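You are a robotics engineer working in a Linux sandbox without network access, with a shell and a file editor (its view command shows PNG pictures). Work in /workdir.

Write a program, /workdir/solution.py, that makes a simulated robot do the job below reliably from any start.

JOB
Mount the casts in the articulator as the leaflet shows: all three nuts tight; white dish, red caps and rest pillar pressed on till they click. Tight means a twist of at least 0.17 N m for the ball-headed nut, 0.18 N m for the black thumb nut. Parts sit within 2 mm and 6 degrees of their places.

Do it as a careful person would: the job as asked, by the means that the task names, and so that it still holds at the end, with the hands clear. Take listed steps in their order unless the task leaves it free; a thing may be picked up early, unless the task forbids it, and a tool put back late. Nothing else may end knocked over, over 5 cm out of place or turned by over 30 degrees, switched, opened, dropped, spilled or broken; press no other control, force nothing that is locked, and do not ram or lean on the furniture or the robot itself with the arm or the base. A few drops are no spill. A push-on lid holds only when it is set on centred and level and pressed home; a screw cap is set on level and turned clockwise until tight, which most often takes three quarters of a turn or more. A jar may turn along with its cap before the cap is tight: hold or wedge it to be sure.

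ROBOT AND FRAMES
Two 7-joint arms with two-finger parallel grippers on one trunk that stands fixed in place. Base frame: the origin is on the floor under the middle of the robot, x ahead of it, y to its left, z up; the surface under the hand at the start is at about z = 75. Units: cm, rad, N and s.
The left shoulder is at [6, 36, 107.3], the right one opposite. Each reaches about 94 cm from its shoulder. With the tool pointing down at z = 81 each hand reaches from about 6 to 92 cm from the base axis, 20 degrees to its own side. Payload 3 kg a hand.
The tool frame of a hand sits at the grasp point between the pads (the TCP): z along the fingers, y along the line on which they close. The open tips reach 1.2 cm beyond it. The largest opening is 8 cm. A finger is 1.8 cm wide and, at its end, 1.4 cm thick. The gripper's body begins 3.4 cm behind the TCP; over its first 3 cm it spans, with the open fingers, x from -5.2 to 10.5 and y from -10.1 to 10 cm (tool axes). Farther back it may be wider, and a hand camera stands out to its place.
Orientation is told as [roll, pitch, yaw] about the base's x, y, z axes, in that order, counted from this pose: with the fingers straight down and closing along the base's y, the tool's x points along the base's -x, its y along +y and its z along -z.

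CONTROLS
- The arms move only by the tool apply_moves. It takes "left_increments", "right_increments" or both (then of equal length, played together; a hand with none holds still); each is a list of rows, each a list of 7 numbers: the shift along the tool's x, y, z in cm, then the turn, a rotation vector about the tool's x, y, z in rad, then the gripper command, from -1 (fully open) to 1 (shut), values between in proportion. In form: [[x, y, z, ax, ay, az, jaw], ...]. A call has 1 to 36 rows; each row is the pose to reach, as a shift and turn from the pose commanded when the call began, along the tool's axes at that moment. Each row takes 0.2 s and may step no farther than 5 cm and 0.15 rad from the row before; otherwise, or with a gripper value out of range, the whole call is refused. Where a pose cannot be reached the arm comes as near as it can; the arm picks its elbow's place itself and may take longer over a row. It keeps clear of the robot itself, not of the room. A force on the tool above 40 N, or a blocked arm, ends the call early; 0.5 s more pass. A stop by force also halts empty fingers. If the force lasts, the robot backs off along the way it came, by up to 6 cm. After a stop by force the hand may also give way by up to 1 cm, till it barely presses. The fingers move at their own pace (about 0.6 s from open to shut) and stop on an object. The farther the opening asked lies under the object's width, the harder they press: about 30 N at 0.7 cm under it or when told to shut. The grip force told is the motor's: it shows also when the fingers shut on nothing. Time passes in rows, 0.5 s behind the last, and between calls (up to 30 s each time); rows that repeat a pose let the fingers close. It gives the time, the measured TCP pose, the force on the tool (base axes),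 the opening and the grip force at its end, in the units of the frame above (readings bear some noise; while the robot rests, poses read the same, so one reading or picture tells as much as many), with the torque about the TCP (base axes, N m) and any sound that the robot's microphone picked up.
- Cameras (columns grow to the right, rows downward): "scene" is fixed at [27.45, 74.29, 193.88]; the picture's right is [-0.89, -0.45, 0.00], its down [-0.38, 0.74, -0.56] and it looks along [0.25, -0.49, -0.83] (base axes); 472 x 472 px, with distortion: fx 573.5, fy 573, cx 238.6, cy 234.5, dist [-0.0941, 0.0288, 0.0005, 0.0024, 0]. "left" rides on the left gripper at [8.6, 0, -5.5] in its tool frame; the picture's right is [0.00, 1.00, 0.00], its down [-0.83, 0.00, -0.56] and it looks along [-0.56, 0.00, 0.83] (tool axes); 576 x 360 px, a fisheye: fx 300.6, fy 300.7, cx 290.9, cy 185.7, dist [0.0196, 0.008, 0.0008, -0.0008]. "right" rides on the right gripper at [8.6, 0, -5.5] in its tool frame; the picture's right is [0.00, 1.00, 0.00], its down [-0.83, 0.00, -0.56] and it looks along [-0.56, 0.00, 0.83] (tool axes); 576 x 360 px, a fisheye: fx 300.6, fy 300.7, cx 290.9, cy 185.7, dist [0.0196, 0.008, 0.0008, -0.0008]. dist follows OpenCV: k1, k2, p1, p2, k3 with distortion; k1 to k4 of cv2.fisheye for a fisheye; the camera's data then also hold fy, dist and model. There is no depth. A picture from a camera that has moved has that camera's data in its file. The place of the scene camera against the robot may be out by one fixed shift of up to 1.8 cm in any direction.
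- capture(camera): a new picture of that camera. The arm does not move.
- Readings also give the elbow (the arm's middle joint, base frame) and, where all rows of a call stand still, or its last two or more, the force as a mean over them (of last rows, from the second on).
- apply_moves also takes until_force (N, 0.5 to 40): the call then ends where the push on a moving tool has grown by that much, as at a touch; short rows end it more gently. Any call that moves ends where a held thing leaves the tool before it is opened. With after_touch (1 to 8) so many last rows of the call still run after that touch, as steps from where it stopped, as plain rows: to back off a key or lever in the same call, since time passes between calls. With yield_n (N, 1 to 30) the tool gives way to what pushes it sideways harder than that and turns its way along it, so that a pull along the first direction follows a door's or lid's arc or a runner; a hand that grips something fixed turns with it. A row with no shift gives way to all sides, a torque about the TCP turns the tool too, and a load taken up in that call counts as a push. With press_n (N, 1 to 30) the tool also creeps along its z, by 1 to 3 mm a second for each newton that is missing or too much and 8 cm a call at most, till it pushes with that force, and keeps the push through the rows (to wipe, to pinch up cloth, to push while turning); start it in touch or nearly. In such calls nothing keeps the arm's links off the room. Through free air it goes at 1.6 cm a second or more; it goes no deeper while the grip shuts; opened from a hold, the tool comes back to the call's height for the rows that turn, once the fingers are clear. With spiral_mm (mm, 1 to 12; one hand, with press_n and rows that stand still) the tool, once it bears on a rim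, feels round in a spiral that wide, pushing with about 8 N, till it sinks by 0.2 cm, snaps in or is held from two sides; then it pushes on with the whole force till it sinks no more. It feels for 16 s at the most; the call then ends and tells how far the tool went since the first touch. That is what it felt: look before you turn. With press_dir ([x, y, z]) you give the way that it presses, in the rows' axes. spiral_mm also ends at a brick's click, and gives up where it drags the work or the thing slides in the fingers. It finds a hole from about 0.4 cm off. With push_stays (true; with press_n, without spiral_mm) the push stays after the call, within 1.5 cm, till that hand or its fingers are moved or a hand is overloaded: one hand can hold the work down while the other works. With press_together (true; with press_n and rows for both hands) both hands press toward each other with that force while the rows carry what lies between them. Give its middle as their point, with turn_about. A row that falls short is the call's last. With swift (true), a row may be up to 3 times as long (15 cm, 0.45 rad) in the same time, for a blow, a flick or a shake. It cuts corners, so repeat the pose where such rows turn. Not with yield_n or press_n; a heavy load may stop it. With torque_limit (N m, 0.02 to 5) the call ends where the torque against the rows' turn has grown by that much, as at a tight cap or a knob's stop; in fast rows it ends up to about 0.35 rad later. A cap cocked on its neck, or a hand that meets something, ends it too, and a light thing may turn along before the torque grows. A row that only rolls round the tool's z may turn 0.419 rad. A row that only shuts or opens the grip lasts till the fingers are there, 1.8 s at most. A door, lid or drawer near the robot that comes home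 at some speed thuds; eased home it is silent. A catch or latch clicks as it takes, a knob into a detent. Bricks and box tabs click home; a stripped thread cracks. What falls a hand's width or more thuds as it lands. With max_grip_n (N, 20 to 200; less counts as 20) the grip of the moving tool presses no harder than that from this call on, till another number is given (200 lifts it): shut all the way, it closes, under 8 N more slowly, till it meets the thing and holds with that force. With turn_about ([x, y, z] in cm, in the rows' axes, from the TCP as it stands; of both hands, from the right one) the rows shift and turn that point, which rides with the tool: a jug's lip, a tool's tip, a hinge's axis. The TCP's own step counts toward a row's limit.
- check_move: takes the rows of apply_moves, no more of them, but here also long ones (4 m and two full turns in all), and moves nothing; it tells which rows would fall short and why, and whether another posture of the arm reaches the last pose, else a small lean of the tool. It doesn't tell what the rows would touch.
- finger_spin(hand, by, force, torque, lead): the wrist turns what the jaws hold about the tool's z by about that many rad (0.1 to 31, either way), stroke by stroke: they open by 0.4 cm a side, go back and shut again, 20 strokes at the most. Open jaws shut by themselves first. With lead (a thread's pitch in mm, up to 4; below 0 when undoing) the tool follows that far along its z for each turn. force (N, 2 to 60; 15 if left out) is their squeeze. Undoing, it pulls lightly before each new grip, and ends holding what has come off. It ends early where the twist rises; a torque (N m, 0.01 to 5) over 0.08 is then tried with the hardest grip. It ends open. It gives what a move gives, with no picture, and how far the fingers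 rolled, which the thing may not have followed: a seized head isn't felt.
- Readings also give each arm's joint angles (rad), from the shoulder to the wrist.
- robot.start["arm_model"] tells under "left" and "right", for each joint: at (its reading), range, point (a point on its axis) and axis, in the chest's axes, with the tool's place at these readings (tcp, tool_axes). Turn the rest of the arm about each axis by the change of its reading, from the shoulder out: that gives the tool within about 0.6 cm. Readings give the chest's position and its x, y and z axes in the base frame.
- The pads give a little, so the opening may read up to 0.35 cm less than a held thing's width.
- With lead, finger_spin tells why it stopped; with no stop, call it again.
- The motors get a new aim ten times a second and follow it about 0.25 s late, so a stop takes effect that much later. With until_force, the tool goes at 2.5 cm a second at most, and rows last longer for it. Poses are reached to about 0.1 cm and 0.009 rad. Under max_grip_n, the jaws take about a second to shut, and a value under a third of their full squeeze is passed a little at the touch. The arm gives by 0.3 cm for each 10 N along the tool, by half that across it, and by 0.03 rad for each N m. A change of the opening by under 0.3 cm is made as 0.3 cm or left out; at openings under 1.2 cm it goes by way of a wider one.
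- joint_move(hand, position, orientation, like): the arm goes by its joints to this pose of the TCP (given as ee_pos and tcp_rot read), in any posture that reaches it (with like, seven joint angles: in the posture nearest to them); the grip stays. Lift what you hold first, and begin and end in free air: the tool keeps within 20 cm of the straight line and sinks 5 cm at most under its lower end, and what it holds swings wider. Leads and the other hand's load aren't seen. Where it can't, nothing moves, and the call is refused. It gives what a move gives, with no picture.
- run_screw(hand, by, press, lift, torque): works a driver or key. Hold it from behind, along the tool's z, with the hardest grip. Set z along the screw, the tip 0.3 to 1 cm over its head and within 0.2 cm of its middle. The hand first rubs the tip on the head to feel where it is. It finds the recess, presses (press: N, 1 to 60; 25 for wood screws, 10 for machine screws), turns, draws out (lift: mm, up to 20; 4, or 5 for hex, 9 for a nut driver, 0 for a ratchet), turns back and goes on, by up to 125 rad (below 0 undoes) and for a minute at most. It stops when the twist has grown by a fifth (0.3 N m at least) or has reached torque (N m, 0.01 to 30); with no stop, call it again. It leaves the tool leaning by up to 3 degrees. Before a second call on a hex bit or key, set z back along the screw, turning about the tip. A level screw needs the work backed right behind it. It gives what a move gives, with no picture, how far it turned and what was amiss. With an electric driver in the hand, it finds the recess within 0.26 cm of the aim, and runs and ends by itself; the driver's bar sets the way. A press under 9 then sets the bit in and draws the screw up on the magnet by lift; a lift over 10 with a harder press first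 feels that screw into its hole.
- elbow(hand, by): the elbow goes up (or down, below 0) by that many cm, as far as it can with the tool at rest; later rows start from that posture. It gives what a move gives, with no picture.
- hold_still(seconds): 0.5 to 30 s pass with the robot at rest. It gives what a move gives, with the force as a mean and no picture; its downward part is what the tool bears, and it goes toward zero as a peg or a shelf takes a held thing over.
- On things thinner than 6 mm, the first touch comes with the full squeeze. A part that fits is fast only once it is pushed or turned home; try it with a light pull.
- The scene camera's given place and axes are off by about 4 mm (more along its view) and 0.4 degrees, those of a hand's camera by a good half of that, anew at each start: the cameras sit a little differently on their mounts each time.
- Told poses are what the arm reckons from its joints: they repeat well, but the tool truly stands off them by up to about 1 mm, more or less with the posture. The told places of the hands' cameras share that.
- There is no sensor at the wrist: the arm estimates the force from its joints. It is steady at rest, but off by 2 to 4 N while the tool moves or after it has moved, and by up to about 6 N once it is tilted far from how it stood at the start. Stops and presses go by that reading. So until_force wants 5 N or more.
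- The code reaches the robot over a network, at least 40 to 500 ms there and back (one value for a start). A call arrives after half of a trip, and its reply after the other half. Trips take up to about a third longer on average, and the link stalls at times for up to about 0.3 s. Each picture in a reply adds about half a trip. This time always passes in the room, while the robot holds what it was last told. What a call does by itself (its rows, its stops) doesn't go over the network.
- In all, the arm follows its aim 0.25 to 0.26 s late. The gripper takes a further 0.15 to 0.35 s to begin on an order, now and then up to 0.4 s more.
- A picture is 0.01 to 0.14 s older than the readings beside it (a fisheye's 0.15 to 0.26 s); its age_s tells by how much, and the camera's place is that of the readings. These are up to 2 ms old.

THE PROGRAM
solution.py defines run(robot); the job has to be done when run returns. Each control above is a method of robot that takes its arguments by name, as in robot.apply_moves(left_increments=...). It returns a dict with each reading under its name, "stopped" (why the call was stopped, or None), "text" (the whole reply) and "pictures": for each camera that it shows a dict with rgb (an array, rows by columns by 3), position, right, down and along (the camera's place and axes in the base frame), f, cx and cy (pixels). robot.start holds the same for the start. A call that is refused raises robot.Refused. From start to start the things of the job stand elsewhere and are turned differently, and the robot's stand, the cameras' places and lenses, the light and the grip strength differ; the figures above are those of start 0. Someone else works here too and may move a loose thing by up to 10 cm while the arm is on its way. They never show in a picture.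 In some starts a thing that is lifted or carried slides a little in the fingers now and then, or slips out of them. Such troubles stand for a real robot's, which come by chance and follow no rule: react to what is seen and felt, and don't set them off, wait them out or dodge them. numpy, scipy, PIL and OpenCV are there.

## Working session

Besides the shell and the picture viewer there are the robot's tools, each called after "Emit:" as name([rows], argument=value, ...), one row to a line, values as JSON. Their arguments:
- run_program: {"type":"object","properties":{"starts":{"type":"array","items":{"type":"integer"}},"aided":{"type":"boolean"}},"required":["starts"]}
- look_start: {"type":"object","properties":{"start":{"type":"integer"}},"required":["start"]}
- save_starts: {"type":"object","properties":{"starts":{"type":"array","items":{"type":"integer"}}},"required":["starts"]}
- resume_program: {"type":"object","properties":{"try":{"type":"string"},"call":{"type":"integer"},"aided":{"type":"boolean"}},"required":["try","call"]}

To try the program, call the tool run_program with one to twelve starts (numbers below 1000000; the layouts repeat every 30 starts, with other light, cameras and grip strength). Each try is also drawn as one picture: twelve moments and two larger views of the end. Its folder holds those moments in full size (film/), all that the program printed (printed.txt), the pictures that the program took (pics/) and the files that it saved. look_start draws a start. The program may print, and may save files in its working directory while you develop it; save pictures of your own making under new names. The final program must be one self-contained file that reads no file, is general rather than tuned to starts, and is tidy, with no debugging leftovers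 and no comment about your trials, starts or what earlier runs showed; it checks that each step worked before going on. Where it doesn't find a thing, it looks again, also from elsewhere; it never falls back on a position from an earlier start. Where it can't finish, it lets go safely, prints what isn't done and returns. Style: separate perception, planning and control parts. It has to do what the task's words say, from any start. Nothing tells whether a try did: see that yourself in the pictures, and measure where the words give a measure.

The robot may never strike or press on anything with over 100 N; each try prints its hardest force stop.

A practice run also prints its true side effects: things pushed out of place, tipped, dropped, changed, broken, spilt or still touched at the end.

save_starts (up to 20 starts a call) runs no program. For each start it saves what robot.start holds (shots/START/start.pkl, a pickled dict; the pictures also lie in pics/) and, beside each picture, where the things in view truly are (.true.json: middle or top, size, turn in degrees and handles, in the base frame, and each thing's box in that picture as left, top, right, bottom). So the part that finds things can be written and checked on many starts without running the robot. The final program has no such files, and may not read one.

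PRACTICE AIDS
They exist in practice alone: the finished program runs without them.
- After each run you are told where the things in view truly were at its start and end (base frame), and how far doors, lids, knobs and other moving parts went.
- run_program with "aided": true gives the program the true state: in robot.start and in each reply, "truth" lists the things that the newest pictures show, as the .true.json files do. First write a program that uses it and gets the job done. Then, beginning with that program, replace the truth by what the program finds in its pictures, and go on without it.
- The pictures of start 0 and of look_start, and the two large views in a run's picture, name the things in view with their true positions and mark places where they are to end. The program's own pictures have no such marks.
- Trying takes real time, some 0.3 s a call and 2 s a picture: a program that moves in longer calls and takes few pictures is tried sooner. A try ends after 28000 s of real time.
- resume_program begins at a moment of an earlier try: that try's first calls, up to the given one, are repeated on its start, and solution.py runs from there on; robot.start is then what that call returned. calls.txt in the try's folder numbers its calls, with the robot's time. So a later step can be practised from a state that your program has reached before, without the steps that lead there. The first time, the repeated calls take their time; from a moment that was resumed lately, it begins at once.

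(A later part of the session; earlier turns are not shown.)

```bash
cd /workdir; cat src/60_arm.py; cat src/40_finder.py
```

```text
# =============================================================================
# Control: one arm
# =============================================================================

class Setback(Exception):
    """A step did not go as planned; it may be tried again after a new look."""


class Failure(Exception):
    """The job can't be finished."""


class Arm:
    """One arm with its gripper and camera. Poses are those of the tool in the base frame."""

    def __init__(self, robot, name):
        self.robot, self.name = robot, name
        self.kinematics = Kinematics(robot.start, name)
        self.side = self.kinematics.side
        self.camera = Camera()
        self.jaw, self.parked, self.clicked = -1.0, False, False
        self.reply = robot.start
        self.aim = self.pose        # the pose last commanded, from which rows are counted
        self.mount = inverse(self.pose) @ Picture(robot.start['pictures'][name], self.pose, self.opening, self.camera).told

    def _reading(self, key):
        return self.reply[f'{self.name}_{key}']

    @property
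    def pose(self):
        return pose_at(self._reading('ee_pos'), Rotation.from_euler('xyz', self._reading('tcp_rot')).as_matrix() @ DOWN)

    @property
    def yaw(self):
        return yaw_of(self.pose[:3, :3] @ DOWN.T)

    @property
    def opening(self):
        return self._reading('gripper_width')

    @property
    def grip_force(self):
        return self._reading('finger_force')

    @property
    def joints(self):
        return np.array(self._reading('joint angles'))

    def call(self, control, **arguments):
        self.reply = getattr(self.robot, control)(**arguments)
        self.aim, self.parked = self.pose, False
        self.clicked |= any(sound in str(self.reply.get('heard')) for sound in ('snap', 'click'))
        return self.reply

    def rows(self, poses, **options):
        """Runs through the poses, one a row. Returns why it stopped early, if it did."""
        rows = [[*map(float, local[:3, 3]), *map(float, turn_of(local)), float(self.jaw)]
                for local in (inverse(self.aim) @ pose for pose in poses)]
        stopped = self.call('apply_moves', **{f'{self.name}_increments': rows}, **options)['stopped']
        distance, angle = gap_between(self.pose, poses[-1])
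        if not stopped and 'press_n' not in options and distance < 0.25 and angle < 0.03:
            self.aim = blend(poses[-1], self.pose, 0.35)
        return stopped

    def follow(self, goals, step=4.0, spin=0.14, rest=0, **options):
        """Goes in straight lines through the goals. Returns why it stopped early, if it did."""
        shortfalls = 0
        while True:
            poses, last = [], self.aim
            for goal in goals:
                distance, angle = gap_between(last, goal)
                count = int(np.ceil(max(distance / step, angle / spin) - 1e-3))
                poses += [blend(last, goal, (k + 1) / count) for k in range(count)]
                last = goal
            poses += [last] * max(rest, 1 - len(poses))
            batch, goals = poses[:36], poses[36:]
            stopped = self.rows(batch, **options)
            if stopped:
                return stopped
            distance, angle = gap_between(self.pose, batch[-1])
            if distance > 0.5 or angle > 0.04:
                shortfalls, goals = shortfalls + 1, goals or [last]
            if not goals or shortfalls == 3:
                return 'it fell short' if goals else None

    def go(self, goals, **options):
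        stopped = self.follow(goals, **options)
        if stopped:
            raise Setback(f'the {self.name} arm stopped on its way ({stopped})')

    def travel(self, goal, obstacles, load=None):
        """Goes to the goal over whatever stands between, first swinging the elbow to where it will keep clear."""
        opening = self.opening if load else max(self.opening, 4 * (1 - self.jaw))
        if not load and abs(self.joints[4]) > 2.1:
            self.unflip()

        def way():
            return route(self.kinematics, self.pose, self.joints[6], goal, obstacles, opening, load)
        poses = way()
        if better_posture(self.kinematics, self.joints, poses, obstacles):
            lift = next((h for h in range(8) if obstacles.admit(shifted(self.pose, UP * h), opening, 2.0, load)), 8)
            self.go([shifted(self.pose, UP * lift)], rest=1)
            self.swing_elbow(better_posture(self.kinematics, self.joints, way(), obstacles))
            poses = way()
        self.go(poses, rest=1)

    def unflip(self):
        """Takes a wrist that has flipped over back to its usual posture, high over the desk."""
        position, pitch = [55.0, 20.0 * self.side, 106.0], 0.25
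        self.follow([pose_at(place, self.pose[:3, :3]) for place in ([*self.pose[:2, 3], position[2]], position)], rest=1)
        usual = self.kinematics.posture(tool_pose(position, 0, pitch))
        self.call('joint_move', hand=self.name, position=position, orientation=[0.0, pitch, 0.0], like=usual.tolist())

    def swing_elbow(self, postures):
        """Goes through the postures, as far as the robot allows, with the tool where it is."""
        here = {'position': self._reading('ee_pos'), 'orientation': self._reading('tcp_rot')}
        with suppress(self.robot.Refused):
            for posture in postures:
                self.call('joint_move', hand=self.name, like=posture.tolist(), **here)

    def rise(self, lift):
        self.follow([raised(self.pose, lift)], step=2.0, rest=1)

    def park(self, obstacles=None):
        """Goes to the arm's own side, out of the other's way."""
        if not self.parked:
            rest = tool_pose([47, 48 if self.side > 0 else -36, 104], 0, 0.25)
            self.aim_jaws(8.0)
            self.travel(rest, obstacles) if obstacles else self.go([rest], rest=1)
            self.parked = True

    def settle(self, goal):
        """Goes to the goal through free air, and takes out what an earlier push has left of an error."""
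        self.go(sweep_to(self.kinematics, self.pose, self.joints[6], goal)[1:], rest=1)
        for _ in range(2):
            if gap_between(self.pose, goal)[0] > 0.08:
                self.aim = self.pose
                self.go([goal], rest=1)

    def hover(self, goal):
        """Comes down on the goal from a little higher, taking out what the arm lags on the way."""
        for lift in (0.25, 0.0):
            self.aim = self.pose
            self.go([shifted(goal, UP * lift)], step=1.5, rest=1)
        self.aim = self.pose

    def lower(self, goal, step=0.2, force=8):
        """Goes gently toward the goal. Returns whether it touched something on the way."""
        stopped = self.follow([goal], step=step, until_force=force)
        return stopped is not None

    def press(self, force, poses=None, **options):
        """Pushes straight down with this force, standing still or going through the poses."""
        down = -self.aim[2, :3]
        return self.rows(poses or [self.aim] * 7, press_n=force, press_dir=down.tolist(), **options)

    def spin(self, angle, torque, pitch):
        """Turns what lies between the fingers clockwise, stroke by stroke. Returns why it stopped early, if it did."""
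        stopped = self.call('finger_spin', hand=self.name, by=angle, force=20, torque=torque, lead=10 * pitch)['stopped']
        self.aim_jaws(self.opening)
        return stopped

    def aim_jaws(self, opening):
        """Sets the opening that the fingers take up with the next rows."""
        self.jaw = float(np.clip(1 - opening / 4, -1, 1))

    def set_jaws(self, opening, **options):
        self.aim_jaws(opening)
        return self.rows([self.aim] * 3, **options)

    def picture(self):
        reply = self.robot.capture(camera=self.name)
        return Picture(reply['pictures'][self.name], self.pose, self.opening, self.camera)


# =============================================================================
# Perception: the parts
# =============================================================================

TRUSTED = 0.2       # the rating from which a part counts as seen
FITTING = 0.3       # the score from which a fit counts as right


def flipped(kind, pose):
    """The part upside down in the same place."""
    return turned_about(pose, turn(np.pi * pose[:3, 0]), apply(pose, kind.shape.middle))


def steadied(kind, pose):
    """The same pose of a round part, turned about its own axis so that its x is level."""
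    if kind.reversible and pose[2, 2] < -0.1:
        pose = flipped(kind, pose)
    if kind.symmetry or np.hypot(pose[2, 0], pose[2, 1]) < 0.02:
        return pose
    return pose @ pose_at([0, 0, 0], about_z(np.arctan2(-pose[2, 0], pose[2, 1])))


def at_rest(kind, pose):
    """The pose after the least turn about the part's middle that makes it lie stable."""
    ups = []
    for rest in kind.rests:
        spins = (np.arange(kind.symmetry) * 2 * np.pi / kind.symmetry if kind.symmetry
                 else [np.arctan2(*pose[2, 1::-1]) - np.arctan2(*rest[2, 1::-1])])
        ups += [pose[:3, :3] @ about_z(spin) @ rest[2, :3] for spin in spins]
    return turned_about(pose, turn_between(max(ups, key=lambda up: up[2]), UP), apply(pose, kind.shape.middle))


def squared(pose, z):
    """The pose made upright, at this height."""
    return pose_at([*pose[:2, 3], z], about_z(yaw_of(pose)))


@dataclass(eq=False)
class Part:
    kind: Kind
    pose: np.ndarray
    rating: float = 0.0     # how well the pictures bear it out, from 0 to 1

    @property
    def middle(self):
        return apply(self.pose, self.kind.shape.middle)

    @property
    def blocker(self):
        return self.kind.shape, self.pose

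    @property
    def in_holder(self):
        return self.kind.slender and tilt_of(self.pose) < 0.5

    def update(self, found):
        """Takes over a new finding if that can be trusted, and tells whether it did."""
        if found is None or found.rating < TRUSTED:
            return False
        self.pose, self.rating = steadied(self.kind, found.pose), found.rating
        return True


def colour_agreement(kind, pose, pictures, masks):
    """How well the part's colours fill its outline in the pictures, and end with it."""
    shape = kind.shape
    coats = [kind.colours] * len(shape.paints) if kind.polished and abs(pose[2, 2]) < 0.7 else shape.paints
    paints = sorted(set(coats))
    colours = {name for paint in paints for name in paint} - {'mirror'}
    filled, areas, spill = np.zeros(len(paints)), np.zeros(len(paints)), np.zeros(2)
    for picture, mask in zip(pictures, masks):
        eye = apply(inverse(pose), picture.eye)
        order = np.argsort([-abs(body[:, 2].mean() - eye[2]) for body in shape.bodies])
        polygons = [picture.outline(apply(pose, shape.bodies[k])) for k in order]
        if any(polygon is None for polygon in polygons):
            continue
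        scale = picture.focal[0] / np.linalg.norm(eye - shape.middle)
        corners = np.vstack(polygons)[:, 0]
        low = np.maximum(corners.min(0) - int(scale), 0)
        window = np.s_[low[1]:max(0, corners[:, 1].max() + int(scale)), low[0]:max(0, corners[:, 0].max() + int(scale))]
        seen = mask[window]
        if min(seen.shape) < 2:
            continue
        labels = np.zeros(seen.shape, np.uint8)
        for k, polygon in zip(order, polygons):
            cv2.fillConvexPoly(labels, polygon - low, 1 + paints.index(coats[k]))
        for k, paint in enumerate(paints):
            if paint:
                inside = seen * cv2.erode(np.uint8(labels == k + 1), None)
                filled[k] += (inside * picture.share(paint, window)).sum()
                areas[k] += inside.sum()
        away = cv2.distanceTransform(np.uint8(labels == 0), cv2.DIST_L2, 3)
        around = seen * (away > 1.5 + 0.05 * scale) * (away < 2.5 + 0.4 * scale)
        spill += (around * picture.share(colours, window)).sum(), around.sum()
    return np.average(filled / (areas + 8), weights=np.sqrt(areas) + 1e-6) * (1 - spill[0] / (spill[1] + 10)) ** 2


def shows_hollow(kind, pose, pictures):
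    """Whether the pictures show the shaded inner wall of the part's hollow, within its bright red rim."""
    shades = []
    for picture in pictures if kind.hollow else ():
        eye = apply(inverse(pose), picture.eye)
        bearings = np.arctan2(-eye[1], -eye[0]) + np.linspace(-0.8, 0.8, 9)
        far_side = np.stack([np.cos(bearings), np.sin(bearings)], 1)
        arcs = [at_height((kind.hollow + 0.12 * (z == 0)) * far_side, z) for z in (0.0, 0.15, 0.25, 0.35)]
        pixels = picture.project(apply(pose, arcs))
        if 0.25 < -unit(eye)[2] < 0.96 and picture.sample(picture.clear, pixels).min() > 0.99:
            rim, *wall = np.median(picture.sample(picture.smooth, pixels), 1) + 4
            if rim[0] > 1.6 * rim[1]:
                shades.append(min(shade[0] for shade in wall) / rim[0])
    return bool(shades) and np.mean(shades) < 0.62


def best_views(pictures, shape, pose, count):
    """The numbers of the pictures that show most of the shape, and largest."""
    points = apply(pose, shape.filling[:40])
    worth = [p.sample(p.clear, p.project(points)).mean() ** 2 / np.linalg.norm(points[0] - p.eye) for p in pictures]
    return [k for k in np.argsort(worth)[::-1][:count] if worth[k] > 0.4 * max(worth)]


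def yaws_of(kind, rest):
    """The turns about the vertical that have to be told apart for a part that lies like this."""
    symmetry = kind.symmetry if abs(rest[2, 2]) > 0.99 else 1
    count = int(np.clip(8 * kind.shape.radius, 16, 36)) // symmetry if symmetry else 1
    return np.arange(count) * 2 * np.pi / (count * max(symmetry, 1))


class Finder:
    """Looks for loose parts in a set of pictures, leaving out what is known to be something else."""

    def __init__(self, pictures, desk, known=(), around=None):
        self.pictures, self.desk = pictures, desk
        whole = (desk.front - 4, desk.right - 4), (desk.front + 66, desk.left + 4)
        self.bounds = whole if around is None else (around[:2] - 18, around[:2] + 18)
        self.known, self.views = [], {}
        self.masks = [picture.clear for picture in pictures]
        for part in known:
            self.take(part)

    def take(self, part):
        self.known.append(part)
        self.masks = [p.without(mask, part.kind.shape.bodies, part.pose) for p, mask in zip(self.pictures, self.masks)]

    def placed(self, rest, place, yaw):
        return pose_at([*place[:2], self.desk.level(place)], about_z(yaw)) @ rest

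    def depth(self, kind, pose):
        """How deep the part would be sunk into the desk; below 0 if it would hover."""
        corners = apply(pose, kind.shape.corners)
        return np.max(np.where(self.desk.inside_mats(corners) > 0.8, MAT_Z, TABLE_Z) - corners[:, 2])

    def guesses(self, kind, rest, count):
        """The places and turns at which the part's outline, seen from above, best fits its colours."""
        shape = kind.shape
        bodies = [apply(rest, body) for body, paint in zip(shape.bodies, shape.paints)
                  if rest[2, 2] < 0.9 or (paint and set(paint) <= set(kind.colours))]
        low, top = np.vstack(bodies)[:, 2].min(), np.vstack(bodies)[:, 2].max()
        z = round(2 * (TABLE_Z + 0.5 + top - min(0.4 * (top - low), 0.9))) / 2
        if z not in self.views:
            self.views[z] = PlanView(self.pictures, z, *self.bounds)
        view, yaws, scores = self.views[z], yaws_of(kind, rest), []
        share, seen = view.share(kind.colours, self.masks)
        for yaw in yaws:
            outlines = [(body @ about_z(yaw).T)[:, :2] for body in bodies]
            ring = view.stencil(outlines, 1.3) - view.stencil(outlines, 0.5)
            scores.append(view.mean_under(share, seen, view.stencil(outlines)) - view.mean_under(share, seen, ring, 0.2))
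        places = view.place(*np.indices(share.shape))
        score, yaw = np.max(scores, 0) * (self.desk.room(places) > 0.8), yaws[np.argmax(scores, 0)]
        found = []
        for _ in range(count):
            cell = np.unravel_index(score.argmax(), score.shape)
            if score[cell] < 0.12:
                break
            found.append(self.placed(rest, places[cell], yaw[cell]))
            score[np.linalg.norm(places - places[cell], axis=-1) < 0.6 * min(shape.radius, 5)] = 0
        return found

    def _views_of(self, kind, pose):
        chosen = best_views(self.pictures, kind.shape, pose, 3)
        return [self.pictures[k] for k in chosen], [self.masks[k] for k in chosen]

    def judge(self, kind, guess, lean=0.15):
        """The part that results when the guess is fitted to the pictures."""
        pictures, masks = self._views_of(kind, guess)
        part = Part(kind, guess)
        if not pictures:
            return part
        near = [other.blocker for other in self.known if np.linalg.norm(other.middle - part.middle) < 16]
        distance = np.linalg.norm(part.middle - pictures[0].eye)
        schedule = COARSE + FINE[1:] if distance < 25 else SURVEY
        lean = min(lean, 0.015) if part.in_holder else lean
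        fit = fit_shape(kind.shape, guess, pictures, belief([1.0, 1.0, 0.3], [lean, lean, 0.3]), near, schedule, limit=200)
        middle = apply(fit.pose, kind.shape.middle)[None]
        if any(shape.solids.distance(apply(inverse(pose), middle))[0] < 0.2 for shape, pose in near):
            return part
        upside_down = fit.pose[2, 2] < -0.7 and not kind.reversible
        odds = 1.0 if not upside_down else 1.7 if shows_hollow(kind, fit.pose, pictures) else 0.85
        odds *= 1.25 if kind.polished and part.in_holder else 1.0
        odds /= 1 + (max(self.depth(kind, fit.pose) - 0.015 * distance, 0) / 0.5) ** 2
        rating = odds * fit.score * colour_agreement(kind, fit.pose, pictures, masks) * min(1.0, 2 * fit.seen)
        return Part(kind, fit.pose, rating)

    def likeliest(self, kind, poses, count):
        return sorted(poses, key=lambda pose: -colour_agreement(kind, pose, *self._views_of(kind, pose)))[:count]

    def variants(self, part, rests):
        """Other poses that the part might have at about its place."""
        kind, poses = part.kind, []
        for rest in rests:
            poses += self.likeliest(kind, [self.placed(rest, part.middle, yaw) for yaw in yaws_of(kind, rest)], 2)
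        if kind.symmetry == 1:
            poses += self.likeliest(kind, [part.pose @ pose_at([0, 0, 0], about_z(yaw)) for yaw in yaws_of(kind, rests[0])], 3)
        return poses + self.leanings(part, poses[0])

    def leanings(self, part, pose):
        """The pose tipped to four sides, if the part may lie on the edge of a mat."""
        radius = part.kind.shape.radius
        if part.kind.slender or abs(self.desk.inside_mats(part.middle)) > radius:
            return []
        return [turned_about(pose, turn([*axis, 0]), part.middle) for axis in circle(min(0.45, 0.7 / radius), sides=4)]

    def flat_rivals(self, part):
        """For a part that seems to lie askew: what results if it is taken to lie flat, a little to each side."""
        flat = at_rest(part.kind, part.pose)
        if gap_between(flat, part.pose)[1] < 0.05:
            return []
        return [self.judge(part.kind, shifted(flat, [x, y, self.depth(part.kind, flat)]), 0.01) for x, y in circle(0.45, sides=4)]

    def levelled(self, part):
        """The part lying quite flat, if it does so within what the pictures can tell, and not sunk into the desk."""
        flat = at_rest(part.kind, part.pose)
        if gap_between(flat, part.pose)[1] < 0.1 / part.kind.shape.radius:
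            part = self.judge(part.kind, flat, 0.003)
        return Part(part.kind, shifted(part.pose, max(self.depth(part.kind, part.pose), 0) * UP), part.rating)

    def right_way_round(self, part):
        """A lying part, turned end for end if its ends then fit better."""
        kind = part.kind
        if kind.ends is None or part.in_holder:
            return part
        pictures = self._views_of(kind, part.pose)[0]
        ways = part, self.judge(kind, flipped(kind, part.pose))
        best = max(ways, key=lambda way: fit_shape(kind.ends, way.pose, pictures, belief(0.03, 0.005)).score)
        return Part(kind, best.pose, part.rating)

    def find(self, kind, expected=None, thorough=False):
        """The best candidate for a part of this kind, or None."""
        rests = kind.rests if thorough or kind.shape.radius < 2.5 else kind.rests[:1]
        poses = [pose for rest in rests for pose in self.likeliest(kind, self.guesses(kind, rest, 12), 3)]
        poses += [] if expected is None else [expected]
        if not poses:
            return None
        parts = sorted((self.judge(kind, pose) for pose in poses), key=lambda part: -part.rating)
        rivals = [part for part in parts if np.linalg.norm(part.middle - parts[0].middle) > 2
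                  and part.rating > 0.5 * parts[0].rating]
        parts += [self.judge(kind, pose) for part in parts[:1] + rivals[:1] for pose in self.variants(part, rests)]
        best = max(parts, key=lambda part: part.rating)
        parts += [self.judge(kind, pose) for pose in [best.pose] + self.leanings(best, best.pose)]
        best = self.right_way_round(max(parts, key=lambda part: part.rating))
        return self.levelled(max([best] + self.flat_rivals(best), key=lambda part: part.rating))


@dataclass
class Scene:
    """What is known of the desk and of all the parts."""
    desk: Desk
    frame: Part
    loose: list = field(default_factory=list)
    mounted: list = field(default_factory=list)     # parts, with their poses in the lower frame's axes
    holders: list = field(default_factory=list)     # poses of the holders of slender parts
    site: np.ndarray = None                         # where the lower frame is to stand

    def articulator(self):
        return [self.frame] + [Part(part.kind, self.frame.pose @ part.pose, 1.0) for part in self.mounted]

    def others(self, part=None):
        return [other for other in self.articulator() + self.loose if other is not part]

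    def assembly(self):
        """The lower frame with all that is mounted on it, as one shape."""
        shape = Shape().add(LOWER.shape, np.eye(4))
        for part in self.mounted:
            shape.add(part.kind.shape, part.pose)
        return shape

    def mount(self, part, place):
        self.loose.remove(part)
        self.mounted.append(Part(part.kind, place))

    def mounted_part(self, kind):
        return next(part for part in self.mounted if part.kind is kind)

    def seat_of(self, step):
        """The mounted part that guides this step's part; None for the lower frame."""
        seats = [part for part in self.mounted if part.kind is step.seat]
        return min(seats, key=lambda part: abs(part.pose[0, 3] - step.place[0]), default=None)

    def place_of(self, step):
        """Where this step's part belongs, in the lower frame's axes, as its seat truly stands."""
        seat = self.seat_of(step)
        if seat is None:
            return pose_at(step.place)
        meant = min((other.place for other in LEAFLET if other.kind is seat.kind), key=lambda p: abs(p[0] - step.place[0]))
        return pose_at([*apply(seat.pose, np.subtract(step.place, meant))[:2], step.place[2]])


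def find_scene(pictures):
    """The desk and all the parts as the pictures show them, or None. A part that doesn't show has the rating 0."""
    desk = find_desk(pictures)
    if desk is None:
        return None
    finder, parts = Finder(pictures, desk), []
    for kind in sorted([LOWER] + [step.kind for step in LEAFLET], key=lambda kind: -ConvexHull(kind.shape.corners).volume):
        parts.append(Part(kind, np.eye(4)))
        if parts[-1].update(finder.find(kind)):
            finder.take(parts[-1])
    return Scene(desk, parts[0], parts[1:], holders=[part.pose for part in parts if part.in_holder])


def fit_articulator(scene, pictures, guess):
    """The pose of the lower frame with all that is on it."""
    return fit_shape(scene.assembly(), guess, pictures, belief([0.5, 0.5, 0.08], [0.002, 0.002, 0.05]),
                     schedule=COARSE + FINE[1:], anchor=squared(guess, TABLE_Z), limit=800)


def find_articulator(scene, pictures):
    """The same, when it may stand anywhere near."""
    guesses = Finder(pictures, scene.desk, around=scene.frame.middle).guesses(LOWER, LOWER.rests[0], 3)
    guesses += [pose_at(guess[:3, 3], scene.frame.pose[:3, :3]) for guess in guesses] + [scene.frame.pose]
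    poses = [squared(shifted(guess, [x, y, 0]), TABLE_Z) for guess in guesses for x, y in [(0, 0), *circle(0.9, sides=4)]]
    return max((fit_articulator(scene, pictures, pose) for pose in poses), key=lambda fit: fit.score * min(1.0, 3 * fit.seen))


def fit_seat(scene, seat, pictures):
    """Where a mounted part stands within its play."""
    others = [(part.kind.shape, scene.frame.pose @ part.pose) for part in scene.mounted if part is not seat]
    return fit_shape(seat.kind.shape, scene.frame.pose @ seat.pose, pictures, belief([0.06, 0.06, 0.01], [0.002, 0.002, 0.02]),
                     [scene.frame.blocker, *others])


def fit_mounted(scene, step, place, pictures):
    """The fit of a part that has been put at this place, or has stuck over it; both are in the lower frame's axes."""
    blockers, prior = [part.blocker for part in scene.articulator()], belief([0.3, 0.3, 0.2], [0.05, 0.05, 0.1])
    home, *stuck = (fit_shape(step.kind.shape, scene.frame.pose @ shifted(place, lift * UP), pictures, prior, blockers,
                              COARSE + FINE[1:]) for lift in min(step.entry, 1.5) * np.array([0, 0.5, 1]))
    best = max(stuck, key=lambda fit: fit.score)
    fit = best if best.score > home.score + 0.04 else home
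    return replace(fit, pose=inverse(scene.frame.pose) @ fit.pose)


def offset_from(kind, fit, place):
    """How far the part's middle lies beside its place, and how far over it."""
    off = apply(fit.pose, kind.shape.middle) - apply(place, kind.shape.middle)
    return np.hypot(*off[:2]), off[2]


def sits_right(kind, fit, place):
    aside, height = offset_from(kind, fit, place)
    return fit.score > FITTING and aside < 0.33 and -0.45 < height < 0.27 and tilt_of(fit.pose) < 6 * DEG


def fit_held(kind, hold, picture):
    """The pose of a part in the fingers. It is taken to be `hold`, in the tool's axes, unless it has clearly slid."""
    tool = picture.tool
    snug = fit_shape(kind.shape, tool @ hold, [picture], belief([0.1, 0.04, 0.06], [0.015, 0.04, 0.03], tool[:3, :3]),
                     schedule=COARSE[1:] + FINE)
    slides = [pose_at([x, 0, z], about_y(pitch)) for (x, z), pitch in
              itertools.product(((0, 0), (0, 0.5), (0, -0.4), (0.5, 0), (-0.5, 0)), (0, -0.22, 0.22))]
    loose = belief([0.3, 0.04, 0.4], [0.015, 0.2, 0.03], tool[:3, :3])
    slid = max((fit_shape(kind.shape, tool @ slide @ hold, [picture], loose, schedule=COARSE + FINE[1:], anchor=tool @ hold,
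                          limit=200) for slide in slides), key=lambda fit: fit.score)
    return slid if slid.score > snug.score + 0.1 else snug
```

```bash
cd /workdir; cat src/55_plan.py
```

```text
# =============================================================================
# Planning: grasps, and the moves that bring a part to its place
# =============================================================================

HOLDER = Shape().body(rectangle(1.1, 1.1), 0, 2.8)
RELEASE_SPARE = 0.9         # how far the fingers open to let go
PRESS_GIVE = 0.25           # how far a part may slide up between the pads while it is pressed home
FIRST_TURN = 3.5            # rad by which a nut is turned before it is let go for the first time
EASY = 7.0                  # a way that costs more is worth a stop on the table


def obstacles_of(scene, without=None):
    clouds = [(apply(part.pose, part.kind.shape.skin), 0.4 if part in scene.loose else 0.08) for part in scene.others(without)]
    return Obstacles(scene.desk, clouds + [(apply(pose, HOLDER.skin), 0.1) for pose in scene.holders])


@dataclass
class Grasps:
    """Many grasps of one kind of part: the tool's poses in the part's axes, how they come about, how poor each hold is."""
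    tools: np.ndarray
    widths: np.ndarray
    pitches: np.ndarray
    bearings: np.ndarray
    costs: np.ndarray


PAD_POINTS = ((0, 0.3), (0, 0.6), (0, 0.8), (0, 0.92), (0.3, 0.7), (-0.3, 0.7), (0.5, 0.92), (-0.5, 0.92))
PITCHES = np.arange(-24, 24) * 7.5 * DEG
YAWS = np.arange(24) * 15 * DEG


@lru_cache(None)
def grasps_of(grips):
    rows = []
    for rank, grip in enumerate(grips):
        for pitch, (x, z) in itertools.product(PITCHES, PAD_POINTS):
            tool = tool_pose([0, 0, 0], np.pi / 2, pitch) @ pose_at([-x, 0, -z])
            for bearing in grip.bearings or YAWS:
                axes, cost = about_z(bearing) @ about_y(grip.rise), 0.5 * rank + z + 4 * abs(x)
                rows.append((pose_at(grip.point, axes) @ tool, grip.width, pitch, bearing, cost))
    return Grasps(*map(np.array, zip(*rows)))


def fits_in_hand(kind, grasp, width):
    """Whether the hand touches the part with its pads alone."""
    fingers, rest, _, _ = hand_model(round(width + 0.5, 1))
    local = apply(inverse(grasp), kind.shape.skin)
    return fingers.distance(local).min() > 0 and rest.distance(local).min() > 0.3


def effort(arm, tools):
    """How much each tool pose is to be avoided, for its slant and for the arm's sake."""
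    roll, lean = np.arcsin(np.abs(tools[..., 2, 1]).clip(0, 1)), np.arccos((-tools[..., 2, 2]).clip(-1, 1))
    corners = np.array([[0, 0, 1.2], [10.6, 0, -4.9], [-5.2, 0, -4.3], [0, 10.1, -3.5], [0, -10.1, -3.5]])
    heights = tools[..., 2, :3] @ corners.T + tools[..., 2, 3, None]
    heights[..., 0] -= 0.9 * np.abs(tools[..., 2, 0])
    cost = (lean / (25 * DEG)) ** 2 + (roll / (8 * DEG)) ** 2 + arm.kinematics.strain(tools)
    return np.where((lean < 56 * DEG) & (heights.min(-1) > TABLE_Z), cost, np.inf)


def equivalents(kind, pose):
    """All the poses in which the part looks and fits the same."""
    yaws = np.arange(kind.symmetry) * 2 * np.pi / kind.symmetry if kind.symmetry else YAWS
    return np.array([pose @ pose_at([0, 0, 0], about_z(yaw)) for yaw in yaws])


@lru_cache(None)
def outcomes(kind, bearing):
    """For each tilt at which the part may be let go: the tilt at which it comes to rest, and the risk on the way."""
    ends, count = kind.settling(bearing), len(TILTS)
    risks = np.full(count, np.inf)
    for k, end in enumerate(ends):
        fall = abs(wrap(TILTS[k] - TILTS[end]))
        doubt = int(max(3, 0.6 * fall / TILT_STEP))
        if end >= 0 and fall < 40 * DEG and ends[k - doubt] == ends[(k + doubt) % count] == end:
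            risks[k] = (fall / (8 * DEG)) ** 2
    return wrap(TILTS[ends]), risks


def free_spots(scene, part):
    """Plain, level places with room for the part and a hand, and how much each is to be avoided."""
    desk, size = scene.desk, min(part.kind.shape.radius, 7.5)
    spots = np.stack(np.meshgrid(np.arange(desk.front, desk.front + 45, 1.5), np.arange(desk.right + 14, desk.left, 1.5)), -1)
    spots = spots[(desk.room(spots) > size + 4) & (np.abs(desk.inside_mats(spots)) > size + 1.2)]
    things = [apply(other.pose, other.kind.shape.skin[::3]) for other in scene.others(part)]
    things += [apply(pose, HOLDER.corners) for pose in scene.holders]
    gap = KDTree(np.vstack(things)[:, :2]).query(spots)[0] - size
    plain = KDTree(np.vstack([desk.rough, *desk.rails])).query(spots)[0] - size
    away = KDTree(apply(scene.site, LOWER.shape.skin)[:, :2]).query(spots)[0] - size
    costs = (0.6 * np.maximum(6 - gap, 0) + 3 * np.maximum(1.5 - plain, 0) + 0.6 * np.maximum(11 - away, 0)
             + 0.03 * np.linalg.norm(spots - part.middle[:2], axis=1) + 0.03 * away
             + 3 * np.maximum(2.5 - gap, 0) + 3 * np.maximum(5 - away, 0))
    usable = (gap > 0.8) & (away > 2.8)
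    return spots[usable], costs[usable]


@dataclass
class Move:
    """One arm takes a part by a grasp and brings it to a target."""
    arm: object
    grasp: np.ndarray           # the tool's pose in the part's axes
    width: float
    opening: float              # with which the fingers come down
    target: np.ndarray          # the part's pose when it is let go
    settled: np.ndarray = None  # its pose after that, if this is only a stop on the way


class Planner:
    """Chooses how to move one part: straight to its place if a grasp allows that, else to where one will."""

    def __init__(self, arms, scene, part, shunned=(), grips=None):
        self.arms, self.scene, self.part, self.kind, self.shunned = arms, scene, part, part.kind, shunned
        self.grasps = grasps_of(grips or part.kind.grips)
        self.obstacles = obstacles_of(scene, without=part)
        self.known = {}

    def pick_costs(self, arm):
        tools = self.part.pose @ self.grasps.tools
        costs = self.grasps.costs + effort(arm, tools) + 0.3 * arm.parked
        for name, axes in self.shunned:
            costs += 4.0 * (name == arm.name) * (np.abs(np.einsum('nij,ij->nj', tools[:, :3, :3], axes)).min(1) > 0.95)
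        return costs

    def feasible(self, arm, tool, opening):
        key = (arm.name, round(opening, 1), tool[:3].round(2).tobytes())
            self.known[key] = self.obstacles.admit_descent(tool, opening) and self.obstacles.admit_arm(arm.kinematics, tool)

    def pick_opening(self, arm, number):
        """The widest opening with which this grasp can be taken, or None."""
        key = (arm.name, number)
            grasp, width = self.grasps.tools[number], self.grasps.widths[number]
            openings, tool = [min(8.0, width + spare) for spare in (1.8, 1.2, 0.7)], self.part.pose @ grasp
            good = self.feasible(arm, tool, openings[-1]) and fits_in_hand(self.kind, grasp, width)
            self.known[key] = next(o for o in openings if self.feasible(arm, tool, o)) if good else None

    def move_for(self, arm, number, target, settled=None):
        grasp, width, opening = self.grasps.tools[number], self.grasps.widths[number], self.pick_opening(arm, number)
        if opening and self.feasible(arm, target @ grasp, min(8.0, width + RELEASE_SPARE)):
            return Move(arm, grasp, width, opening, target, settled)
        return None

    def cheapest_first(self, costs, limit=np.inf):
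        """Goes through the arms' tables of costs together, and yields an arm and a place in its table."""
        table = np.array(costs)
        for flat in np.argsort(table, axis=None)[:(table < limit).sum()]:
            k, *index = np.unravel_index(flat, table.shape)
            yield self.arms[k], *index

    def can_pick(self):
        options = self.cheapest_first([self.pick_costs(arm) for arm in self.arms], EASY)
        return any(self.pick_opening(arm, number) for arm, number in options)

    def direct(self, place, screwed=False, limit=np.inf):
        """The easiest move straight to the place. A part that is screwed is held along its axis."""
        goals, costs = equivalents(self.kind, place), []
        numbers = np.flatnonzero(self.grasps.tools[:, 2, 2] < (-0.999 if screwed else -0.55))
        tools = goals[:, None] @ self.grasps.tools[numbers]
        for arm in self.arms:
            if screwed:
                low, high = arm.kinematics.limits[6]
                twist = arm.kinematics.estimate(tools)[1] - arm.side * FIRST_TURN / 2
                turned = 4 * np.maximum(np.abs(twist - (low + high) / 2) - 0.6, 0)
            else:
                turned = 0.8 * (1 + tools[..., :3, 0] @ self.scene.frame.pose[:3, 1])
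            costs.append(self.pick_costs(arm)[numbers] + 2 * effort(arm, tools) + turned)
        moves = (self.move_for(arm, numbers[k], goals[goal]) for arm, goal, k in self.cheapest_first(costs, limit))
        return next(filter(None, moves), None)

    def elsewhere(self, pose):
        """A planner for the part as it would lie at this pose."""
        rest = replace(self.scene, loose=[other for other in self.scene.loose if other is not self.part])
        return Planner(self.arms, rest, Part(self.kind, steadied(self.kind, pose)))

    def stopovers(self, tilt_limit=np.inf, limit=np.inf, breadth=12):
        """Moves to free spots on which the part comes to rest tilted by less than the limit; easy and upright ones first.

        For each grasp, `breadth` spots and turns are tried.
        """
        grasps, kind = self.grasps, self.kind
        pitches = PITCHES[np.abs(PITCHES) < 56 * DEG]
        tilts = np.round((pitches[:, None] - grasps.pitches) / TILT_STEP).astype(int) % len(TILTS)
        rests, risks = np.zeros(tilts.shape), np.zeros(tilts.shape)
        for bearing in np.unique(grasps.bearings):
            same = grasps.bearings == bearing
            rests[:, same], risks[:, same] = (table[tilts[:, same]] for table in outcomes(kind, bearing))
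        tipped = np.abs(rests)
        shared = (pitches[:, None] / (25 * DEG)) ** 2 + risks + np.where(tipped < 0.1, 0, 4 + 7 * tipped)
        shared[tipped >= tilt_limit] = np.inf
        spots, tried = free_spots(self.scene, self.part), set()
        for arm, row, number in self.cheapest_first([self.pick_costs(arm) + shared for arm in self.arms], limit):
            sort = (arm.name, row, tilts[row, number], grasps.costs[number])
            if sort not in tried and self.pick_opening(arm, number):
                tried.add(sort)
                released, settled = (kind.laid(tilt, grasps.bearings[number])
                                     for tilt in (TILTS[tilts[row, number]], rests[row, number]))
                landings = itertools.islice(self.landings(arm, number, released, settled, *spots), breadth)
                yield from filter(None, (self.move_for(arm, number, spot @ released, spot @ settled) for spot in landings))

    def leads_on(self, move, place):
        """Whether the part is upright after this stop, or an easy move turns it further or takes it to the place."""
        after, tilt = self.elsewhere(move.settled), tilt_of(move.settled)
        if self.kind.stands:
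            return tilt < 0.1 or any(after.stopovers(tilt - 0.3, 2.5 + 7 * tilt))
        return place is None or after.direct(place)

    def stopover(self, place=None, anywhere=True):
        """The easiest move to a free spot from which the work on the part can go on, else to any spot; or None."""
        candidates = itertools.chain(itertools.islice(self.stopovers(), 36), itertools.islice(self.stopovers(breadth=240), 240))
        promising = (move for move in candidates if self.leads_on(move, place))
        others = itertools.chain(self.stopovers(), self.tows()) if anywhere else ()
        return next(itertools.chain(promising, self.stopovers(tilt_of(self.part.pose) - 0.3), others), None)

    def tows(self):
        """Moves to free spots by a makeshift grip, which leave the part lying as it does."""
        planner = Planner(self.arms, self.scene, self.part, self.shunned, self.kind.makeshift)
        lowest = apply(self.part.pose, self.kind.shape.corners)[:, 2].min()
        lying, spots = shifted(self.part.pose, -np.append(self.part.middle[:2], lowest)), free_spots(self.scene, self.part)
        for arm, number in planner.cheapest_first([planner.pick_costs(arm) for arm in self.arms]):
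            if planner.pick_opening(arm, number):
                landings = itertools.islice(planner.landings(arm, number, lying, lying, *spots), 12)
                yield from filter(None, (planner.move_for(arm, number, spot @ lying, spot @ lying) for spot in landings))

    def landings(self, arm, number, released, settled, spots, spot_costs):
        """Spots and turns for setting the part down with this grasp, the best first."""
        grasp, yaws, best = self.grasps.tools[number], YAWS[::2], []
        costs = spot_costs + 2 * effort(arm, np.reshape([tool_pose([x, y, MAT_Z + 2]) for x, y in spots], (-1, 4, 4)))
        for k in np.argsort(costs)[:np.isfinite(costs).sum()]:
            if len(best) < 20 and np.linalg.norm(spots[best] - spots[k], axis=1).min(initial=np.inf) > 0.3 * len(best):
                best.append(k)
        if not best:
            return
        poses = np.array([pose_at([*spot, self.scene.desk.level(spot)], about_z(yaw)) for spot in spots[best] for yaw in yaws])
        tools = poses @ released @ grasp
        twisting = arm.kinematics.estimate(tools)[1] - arm.kinematics.estimate(self.part.pose @ grasp)[1]
        costs = np.repeat(costs[best], len(yaws)) + effort(arm, tools) + 0.2 * np.abs(twisting)
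        if self.kind.symmetry == 1:
            costs += 1 - (poses @ settled)[:, :3, 1] @ self.scene.site[:3, 1]
        if abs(settled[2, 2]) < 0.9:
            x, y, _ = apply(settled, self.kind.grips[0].point)
            righting = poses @ tool_pose([x, y, 2.0], np.arctan2(settled[1, 2], settled[0, 2]), 45 * DEG)
            opening = min(8.0, self.grasps.widths[number] + 1.2)
            costs += effort(arm, righting) + [6.0 * (not self.obstacles.admit(tool, opening, 0.2)) for tool in righting]
        underside = apply(settled, self.kind.shape.skin[::3]) + 0.2 * UP
        for pose in poses[np.argsort(costs)[:np.isfinite(costs).sum()]]:
            if self.scene.desk.furniture.distance(apply(pose, underside)).min() > 0:
                yield pose

    def toward(self, place, screwed, stops):
        """The next move toward the place, after so many stops on the way; or None."""
        if self.part.in_holder or (stops and not self.kind.stands):
            limit = np.inf
        else:
            limit = EASY * (1 + 0.3 * stops if self.kind.stands else 2.2)
        return self.direct(place, screwed, limit) or self.stopover(place, anywhere=not stops) or self.direct(place, screwed)


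@dataclass
class Shove:
    """One arm's shut fingertips come down behind a part and push it along the desk."""
    arm: object
    start: np.ndarray
    end: np.ndarray


def shove_for(arms, scene, part):
    """The easiest push that takes a part which the hands can't get round to where they can; or None."""
    shape, desk = part.kind.shape, scene.desk
    others, everything = obstacles_of(scene, without=part), obstacles_of(scene)
    centre, options = apply(part.pose, shape.centroid), []
    for bearing in YAWS:
        way = about_z(bearing)[:, 0]
        free = list(itertools.takewhile(lambda s: others.admit_part(shape, shifted(part.pose, s * way + 0.3 * UP), 0.0)
                                        and desk.room(centre + s * way) > shape.radius, range(1, 11)))
        for length, arm, yaw, pitch in itertools.product(free[3::3], arms, bearing + YAWS[::6], np.radians([0, 20, -20, 40, -40])):
            tool = tool_pose([*centre[:2], desk.level(centre) + FINGERTIP + 0.3 + 0.6 * abs(pitch)], yaw, pitch)
            cost = effort(arm, np.array([shifted(tool, -3 * way), shifted(tool, length * way)])).sum() + 0.15 * length
            options += [(cost, arm, tool, bearing, length)] * int(np.isfinite(cost))

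    @lru_cache(None)
    def helps(bearing, length):
        return Planner(arms, scene, part).elsewhere(shifted(part.pose, length * about_z(bearing)[:, 0])).can_pick()
    for _, arm, tool, bearing, length in sorted(options, key=lambda option: option[0]):
        way = about_z(bearing)[:, 0]
        behind = (shifted(tool, -s * way) for s in np.arange(1.2, shape.radius + 2.6, 0.25))
        start = next((pose for pose in behind if everything.admit(pose, 0.0)), None)
        if start is not None and everything.admit_descent(start, 0.0):
            path = [shifted(start, s * way) for s in range(length + 2)]
            if (all(others.admit(pose, 0.0) for pose in path) and others.admit_arm(arm.kinematics, start)
                    and helps(bearing, length)):
                return Shove(arm, start, shifted(start, (length + 0.6) * way))
    return None


def part_that_blocks(arms, scene, part, plan):
    """A loose part without which the plan for this part would succeed, or None. One in a holder is the last choice."""
    def distance(other):
        return np.linalg.norm(other.middle - [part.middle, scene.frame.middle], axis=1).min() - other.kind.shape.radius
    for other in sorted(sorted(scene.loose, key=distance)[:7], key=lambda other: other.in_holder):
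        without = replace(scene, loose=[each for each in scene.loose if each is not other])
        if other is not part and plan(Planner(arms, without, part)):
            return other
    return None


def crowding(parts, pose):
    """Those of the parts that lie too near to a lower frame at this pose."""
    outline = Solids([body * [1, 1, 100] - 50 * UP for body in LOWER.shape.bodies[:2]])
    return [part for part in parts if outline.distance(apply(inverse(pose) @ part.pose, part.kind.shape.corners)).min() < 2.6]


def choose_site(arms, scene):
    """Where the lower frame should stand for both arms to work on it: where it is, if that will do."""
    desk, now = scene.desk, scene.frame.pose
    xs, ys = np.arange(desk.front + 10, max(now[0, 3], 50), 1.0), np.arange(-16, 17, 1.0)
    yaws = {yaw_of(now), -np.pi / 2} if abs(wrap(yaw_of(now) + np.pi / 2)) < 0.6 else {-np.pi / 2}
    sites = [now] + [pose_at([x, y, TABLE_Z], about_z(yaw)) for x, y, yaw in itertools.product(xs, ys, yaws)]
    probes = [pose_at(place, about_z(np.pi / 2) @ DOWN) for place in ((-HINGE_X, HINGE_Y, 12), (HINGE_X, HINGE_Y, 12), (0, NOSE_Y, 4))]
    costs = sum(arm.kinematics.strain(np.array(sites) @ probe) for arm in arms for probe in probes)
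    costs = costs + [0.1 * gap_between(site, now)[0] + 2.0 * (site is not now) for site in sites]
    best = (np.inf, now)
    for k in np.argsort(costs)[:np.isfinite(costs).sum()]:
        if costs[k] >= best[0]:
            break
        outline = apply(sites[k], LOWER.shape.corners[:24])
        if sites[k] is now or (desk.inside_mats(outline).max() < -1.2 and desk.room(outline).min() > 2.5):
            best = min(best, (costs[k] + 1.5 * len(crowding(scene.loose, sites[k])), sites[k]), key=lambda option: option[0])
    return best[1]


def part_in_the_way(arms, scene):
    """A loose part that lies on the frame's site, or so near that the growing articulator would shut it in; or None."""
    crowded = crowding(scene.loose, scene.site)
    if scene.site is not scene.frame.pose:
        crowded += crowding(scene.loose, scene.frame.pose)
    for part in scene.loose:
        if part not in crowded and np.linalg.norm(part.middle - scene.site[:3, 3]) < 20:
            last = max(k for k, step in enumerate(LEAFLET) if step.kind is part.kind)
            built = [Part(step.kind, pose_at(step.place)) for step in LEAFLET[:last]]
            if not Planner(arms, Scene(scene.desk, Part(LOWER, scene.site), [part], built), part).can_pick():
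                crowded.append(part)
    return min((part for part in crowded if not part.in_holder), key=lambda part: -part.kind.shape.radius, default=None)


def sight_lines(arm, point, distance):
    """Tool poses from which the hand's camera sees the point from this distance, and the slant of each sight."""
    poses, slants = [], []
    for yaw, pitch, slant in itertools.product(YAWS, np.array([-30, -15, 0, 15, 30, 45]) * DEG, (-0.2, 0.0, 0.15)):
        tool = tool_pose([0, 0, 0], yaw, pitch)
        poses.append(shifted(tool, point - apply(tool @ arm.mount, distance * np.array([0, np.sin(slant), np.cos(slant)]))))
        slants.append(slant)
    return np.array(poses), np.array(slants)


def viewpoints(arm, scene, part, last, farther=0.0):
    """Two tool poses that show the part from different sides; the second one is turned much like `last`."""
    shape = part.kind.shape
    point = apply(part.pose, [0, 0, shape.corners[:, 2].max() - 2.5]) if part.in_holder else part.middle
    poses, slants = sight_lines(arm, point, 12.5 + farther + (2.0 if part.in_holder else shape.radius))
    sights = unit((poses @ arm.mount)[:, :3, 3] - point)
    base = 0.6 * effort(arm, poses) + 3 * np.abs(slants) + 30 * (sights[:, 2] - 0.83) ** 2
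    twists = arm.kinematics.estimate(poses)[1]
    obstacles, chosen = obstacles_of(scene), []
    screens = [other for other in scene.others(part) if np.linalg.norm(other.middle - point) < 22]
    probes = apply(part.pose, shape.filling[:20])
    for _ in range(2):
        costs = base + 1.5 * np.abs(twists - arm.kinematics.estimate(poses[chosen[-1]] if chosen else last)[1])
        for k in chosen:
            costs = costs + 15 * np.maximum(0.62 - np.linalg.norm(sights - sights[k], axis=1), 0)
        best = (np.inf, None)
        for k in np.argsort(costs)[:np.isfinite(costs).sum()]:
            if costs[k] >= best[0]:
                break
            if obstacles.admit(poses[k], 8.0, 0.8) and obstacles.admit_arm(arm.kinematics, poses[k]):
                eye = (poses[k] @ arm.mount)[:3, 3]
                hidden = sum(other.kind.shape.solids.hide(apply(inverse(other.pose), probes), apply(inverse(other.pose), eye)).mean()
                             for other in screens)
                best = min(best, (costs[k] + 10 * hidden, k))
        if best[1] is not None:
            chosen.append(best[1])
    return [poses[k] for k in chosen[::-1]]
```

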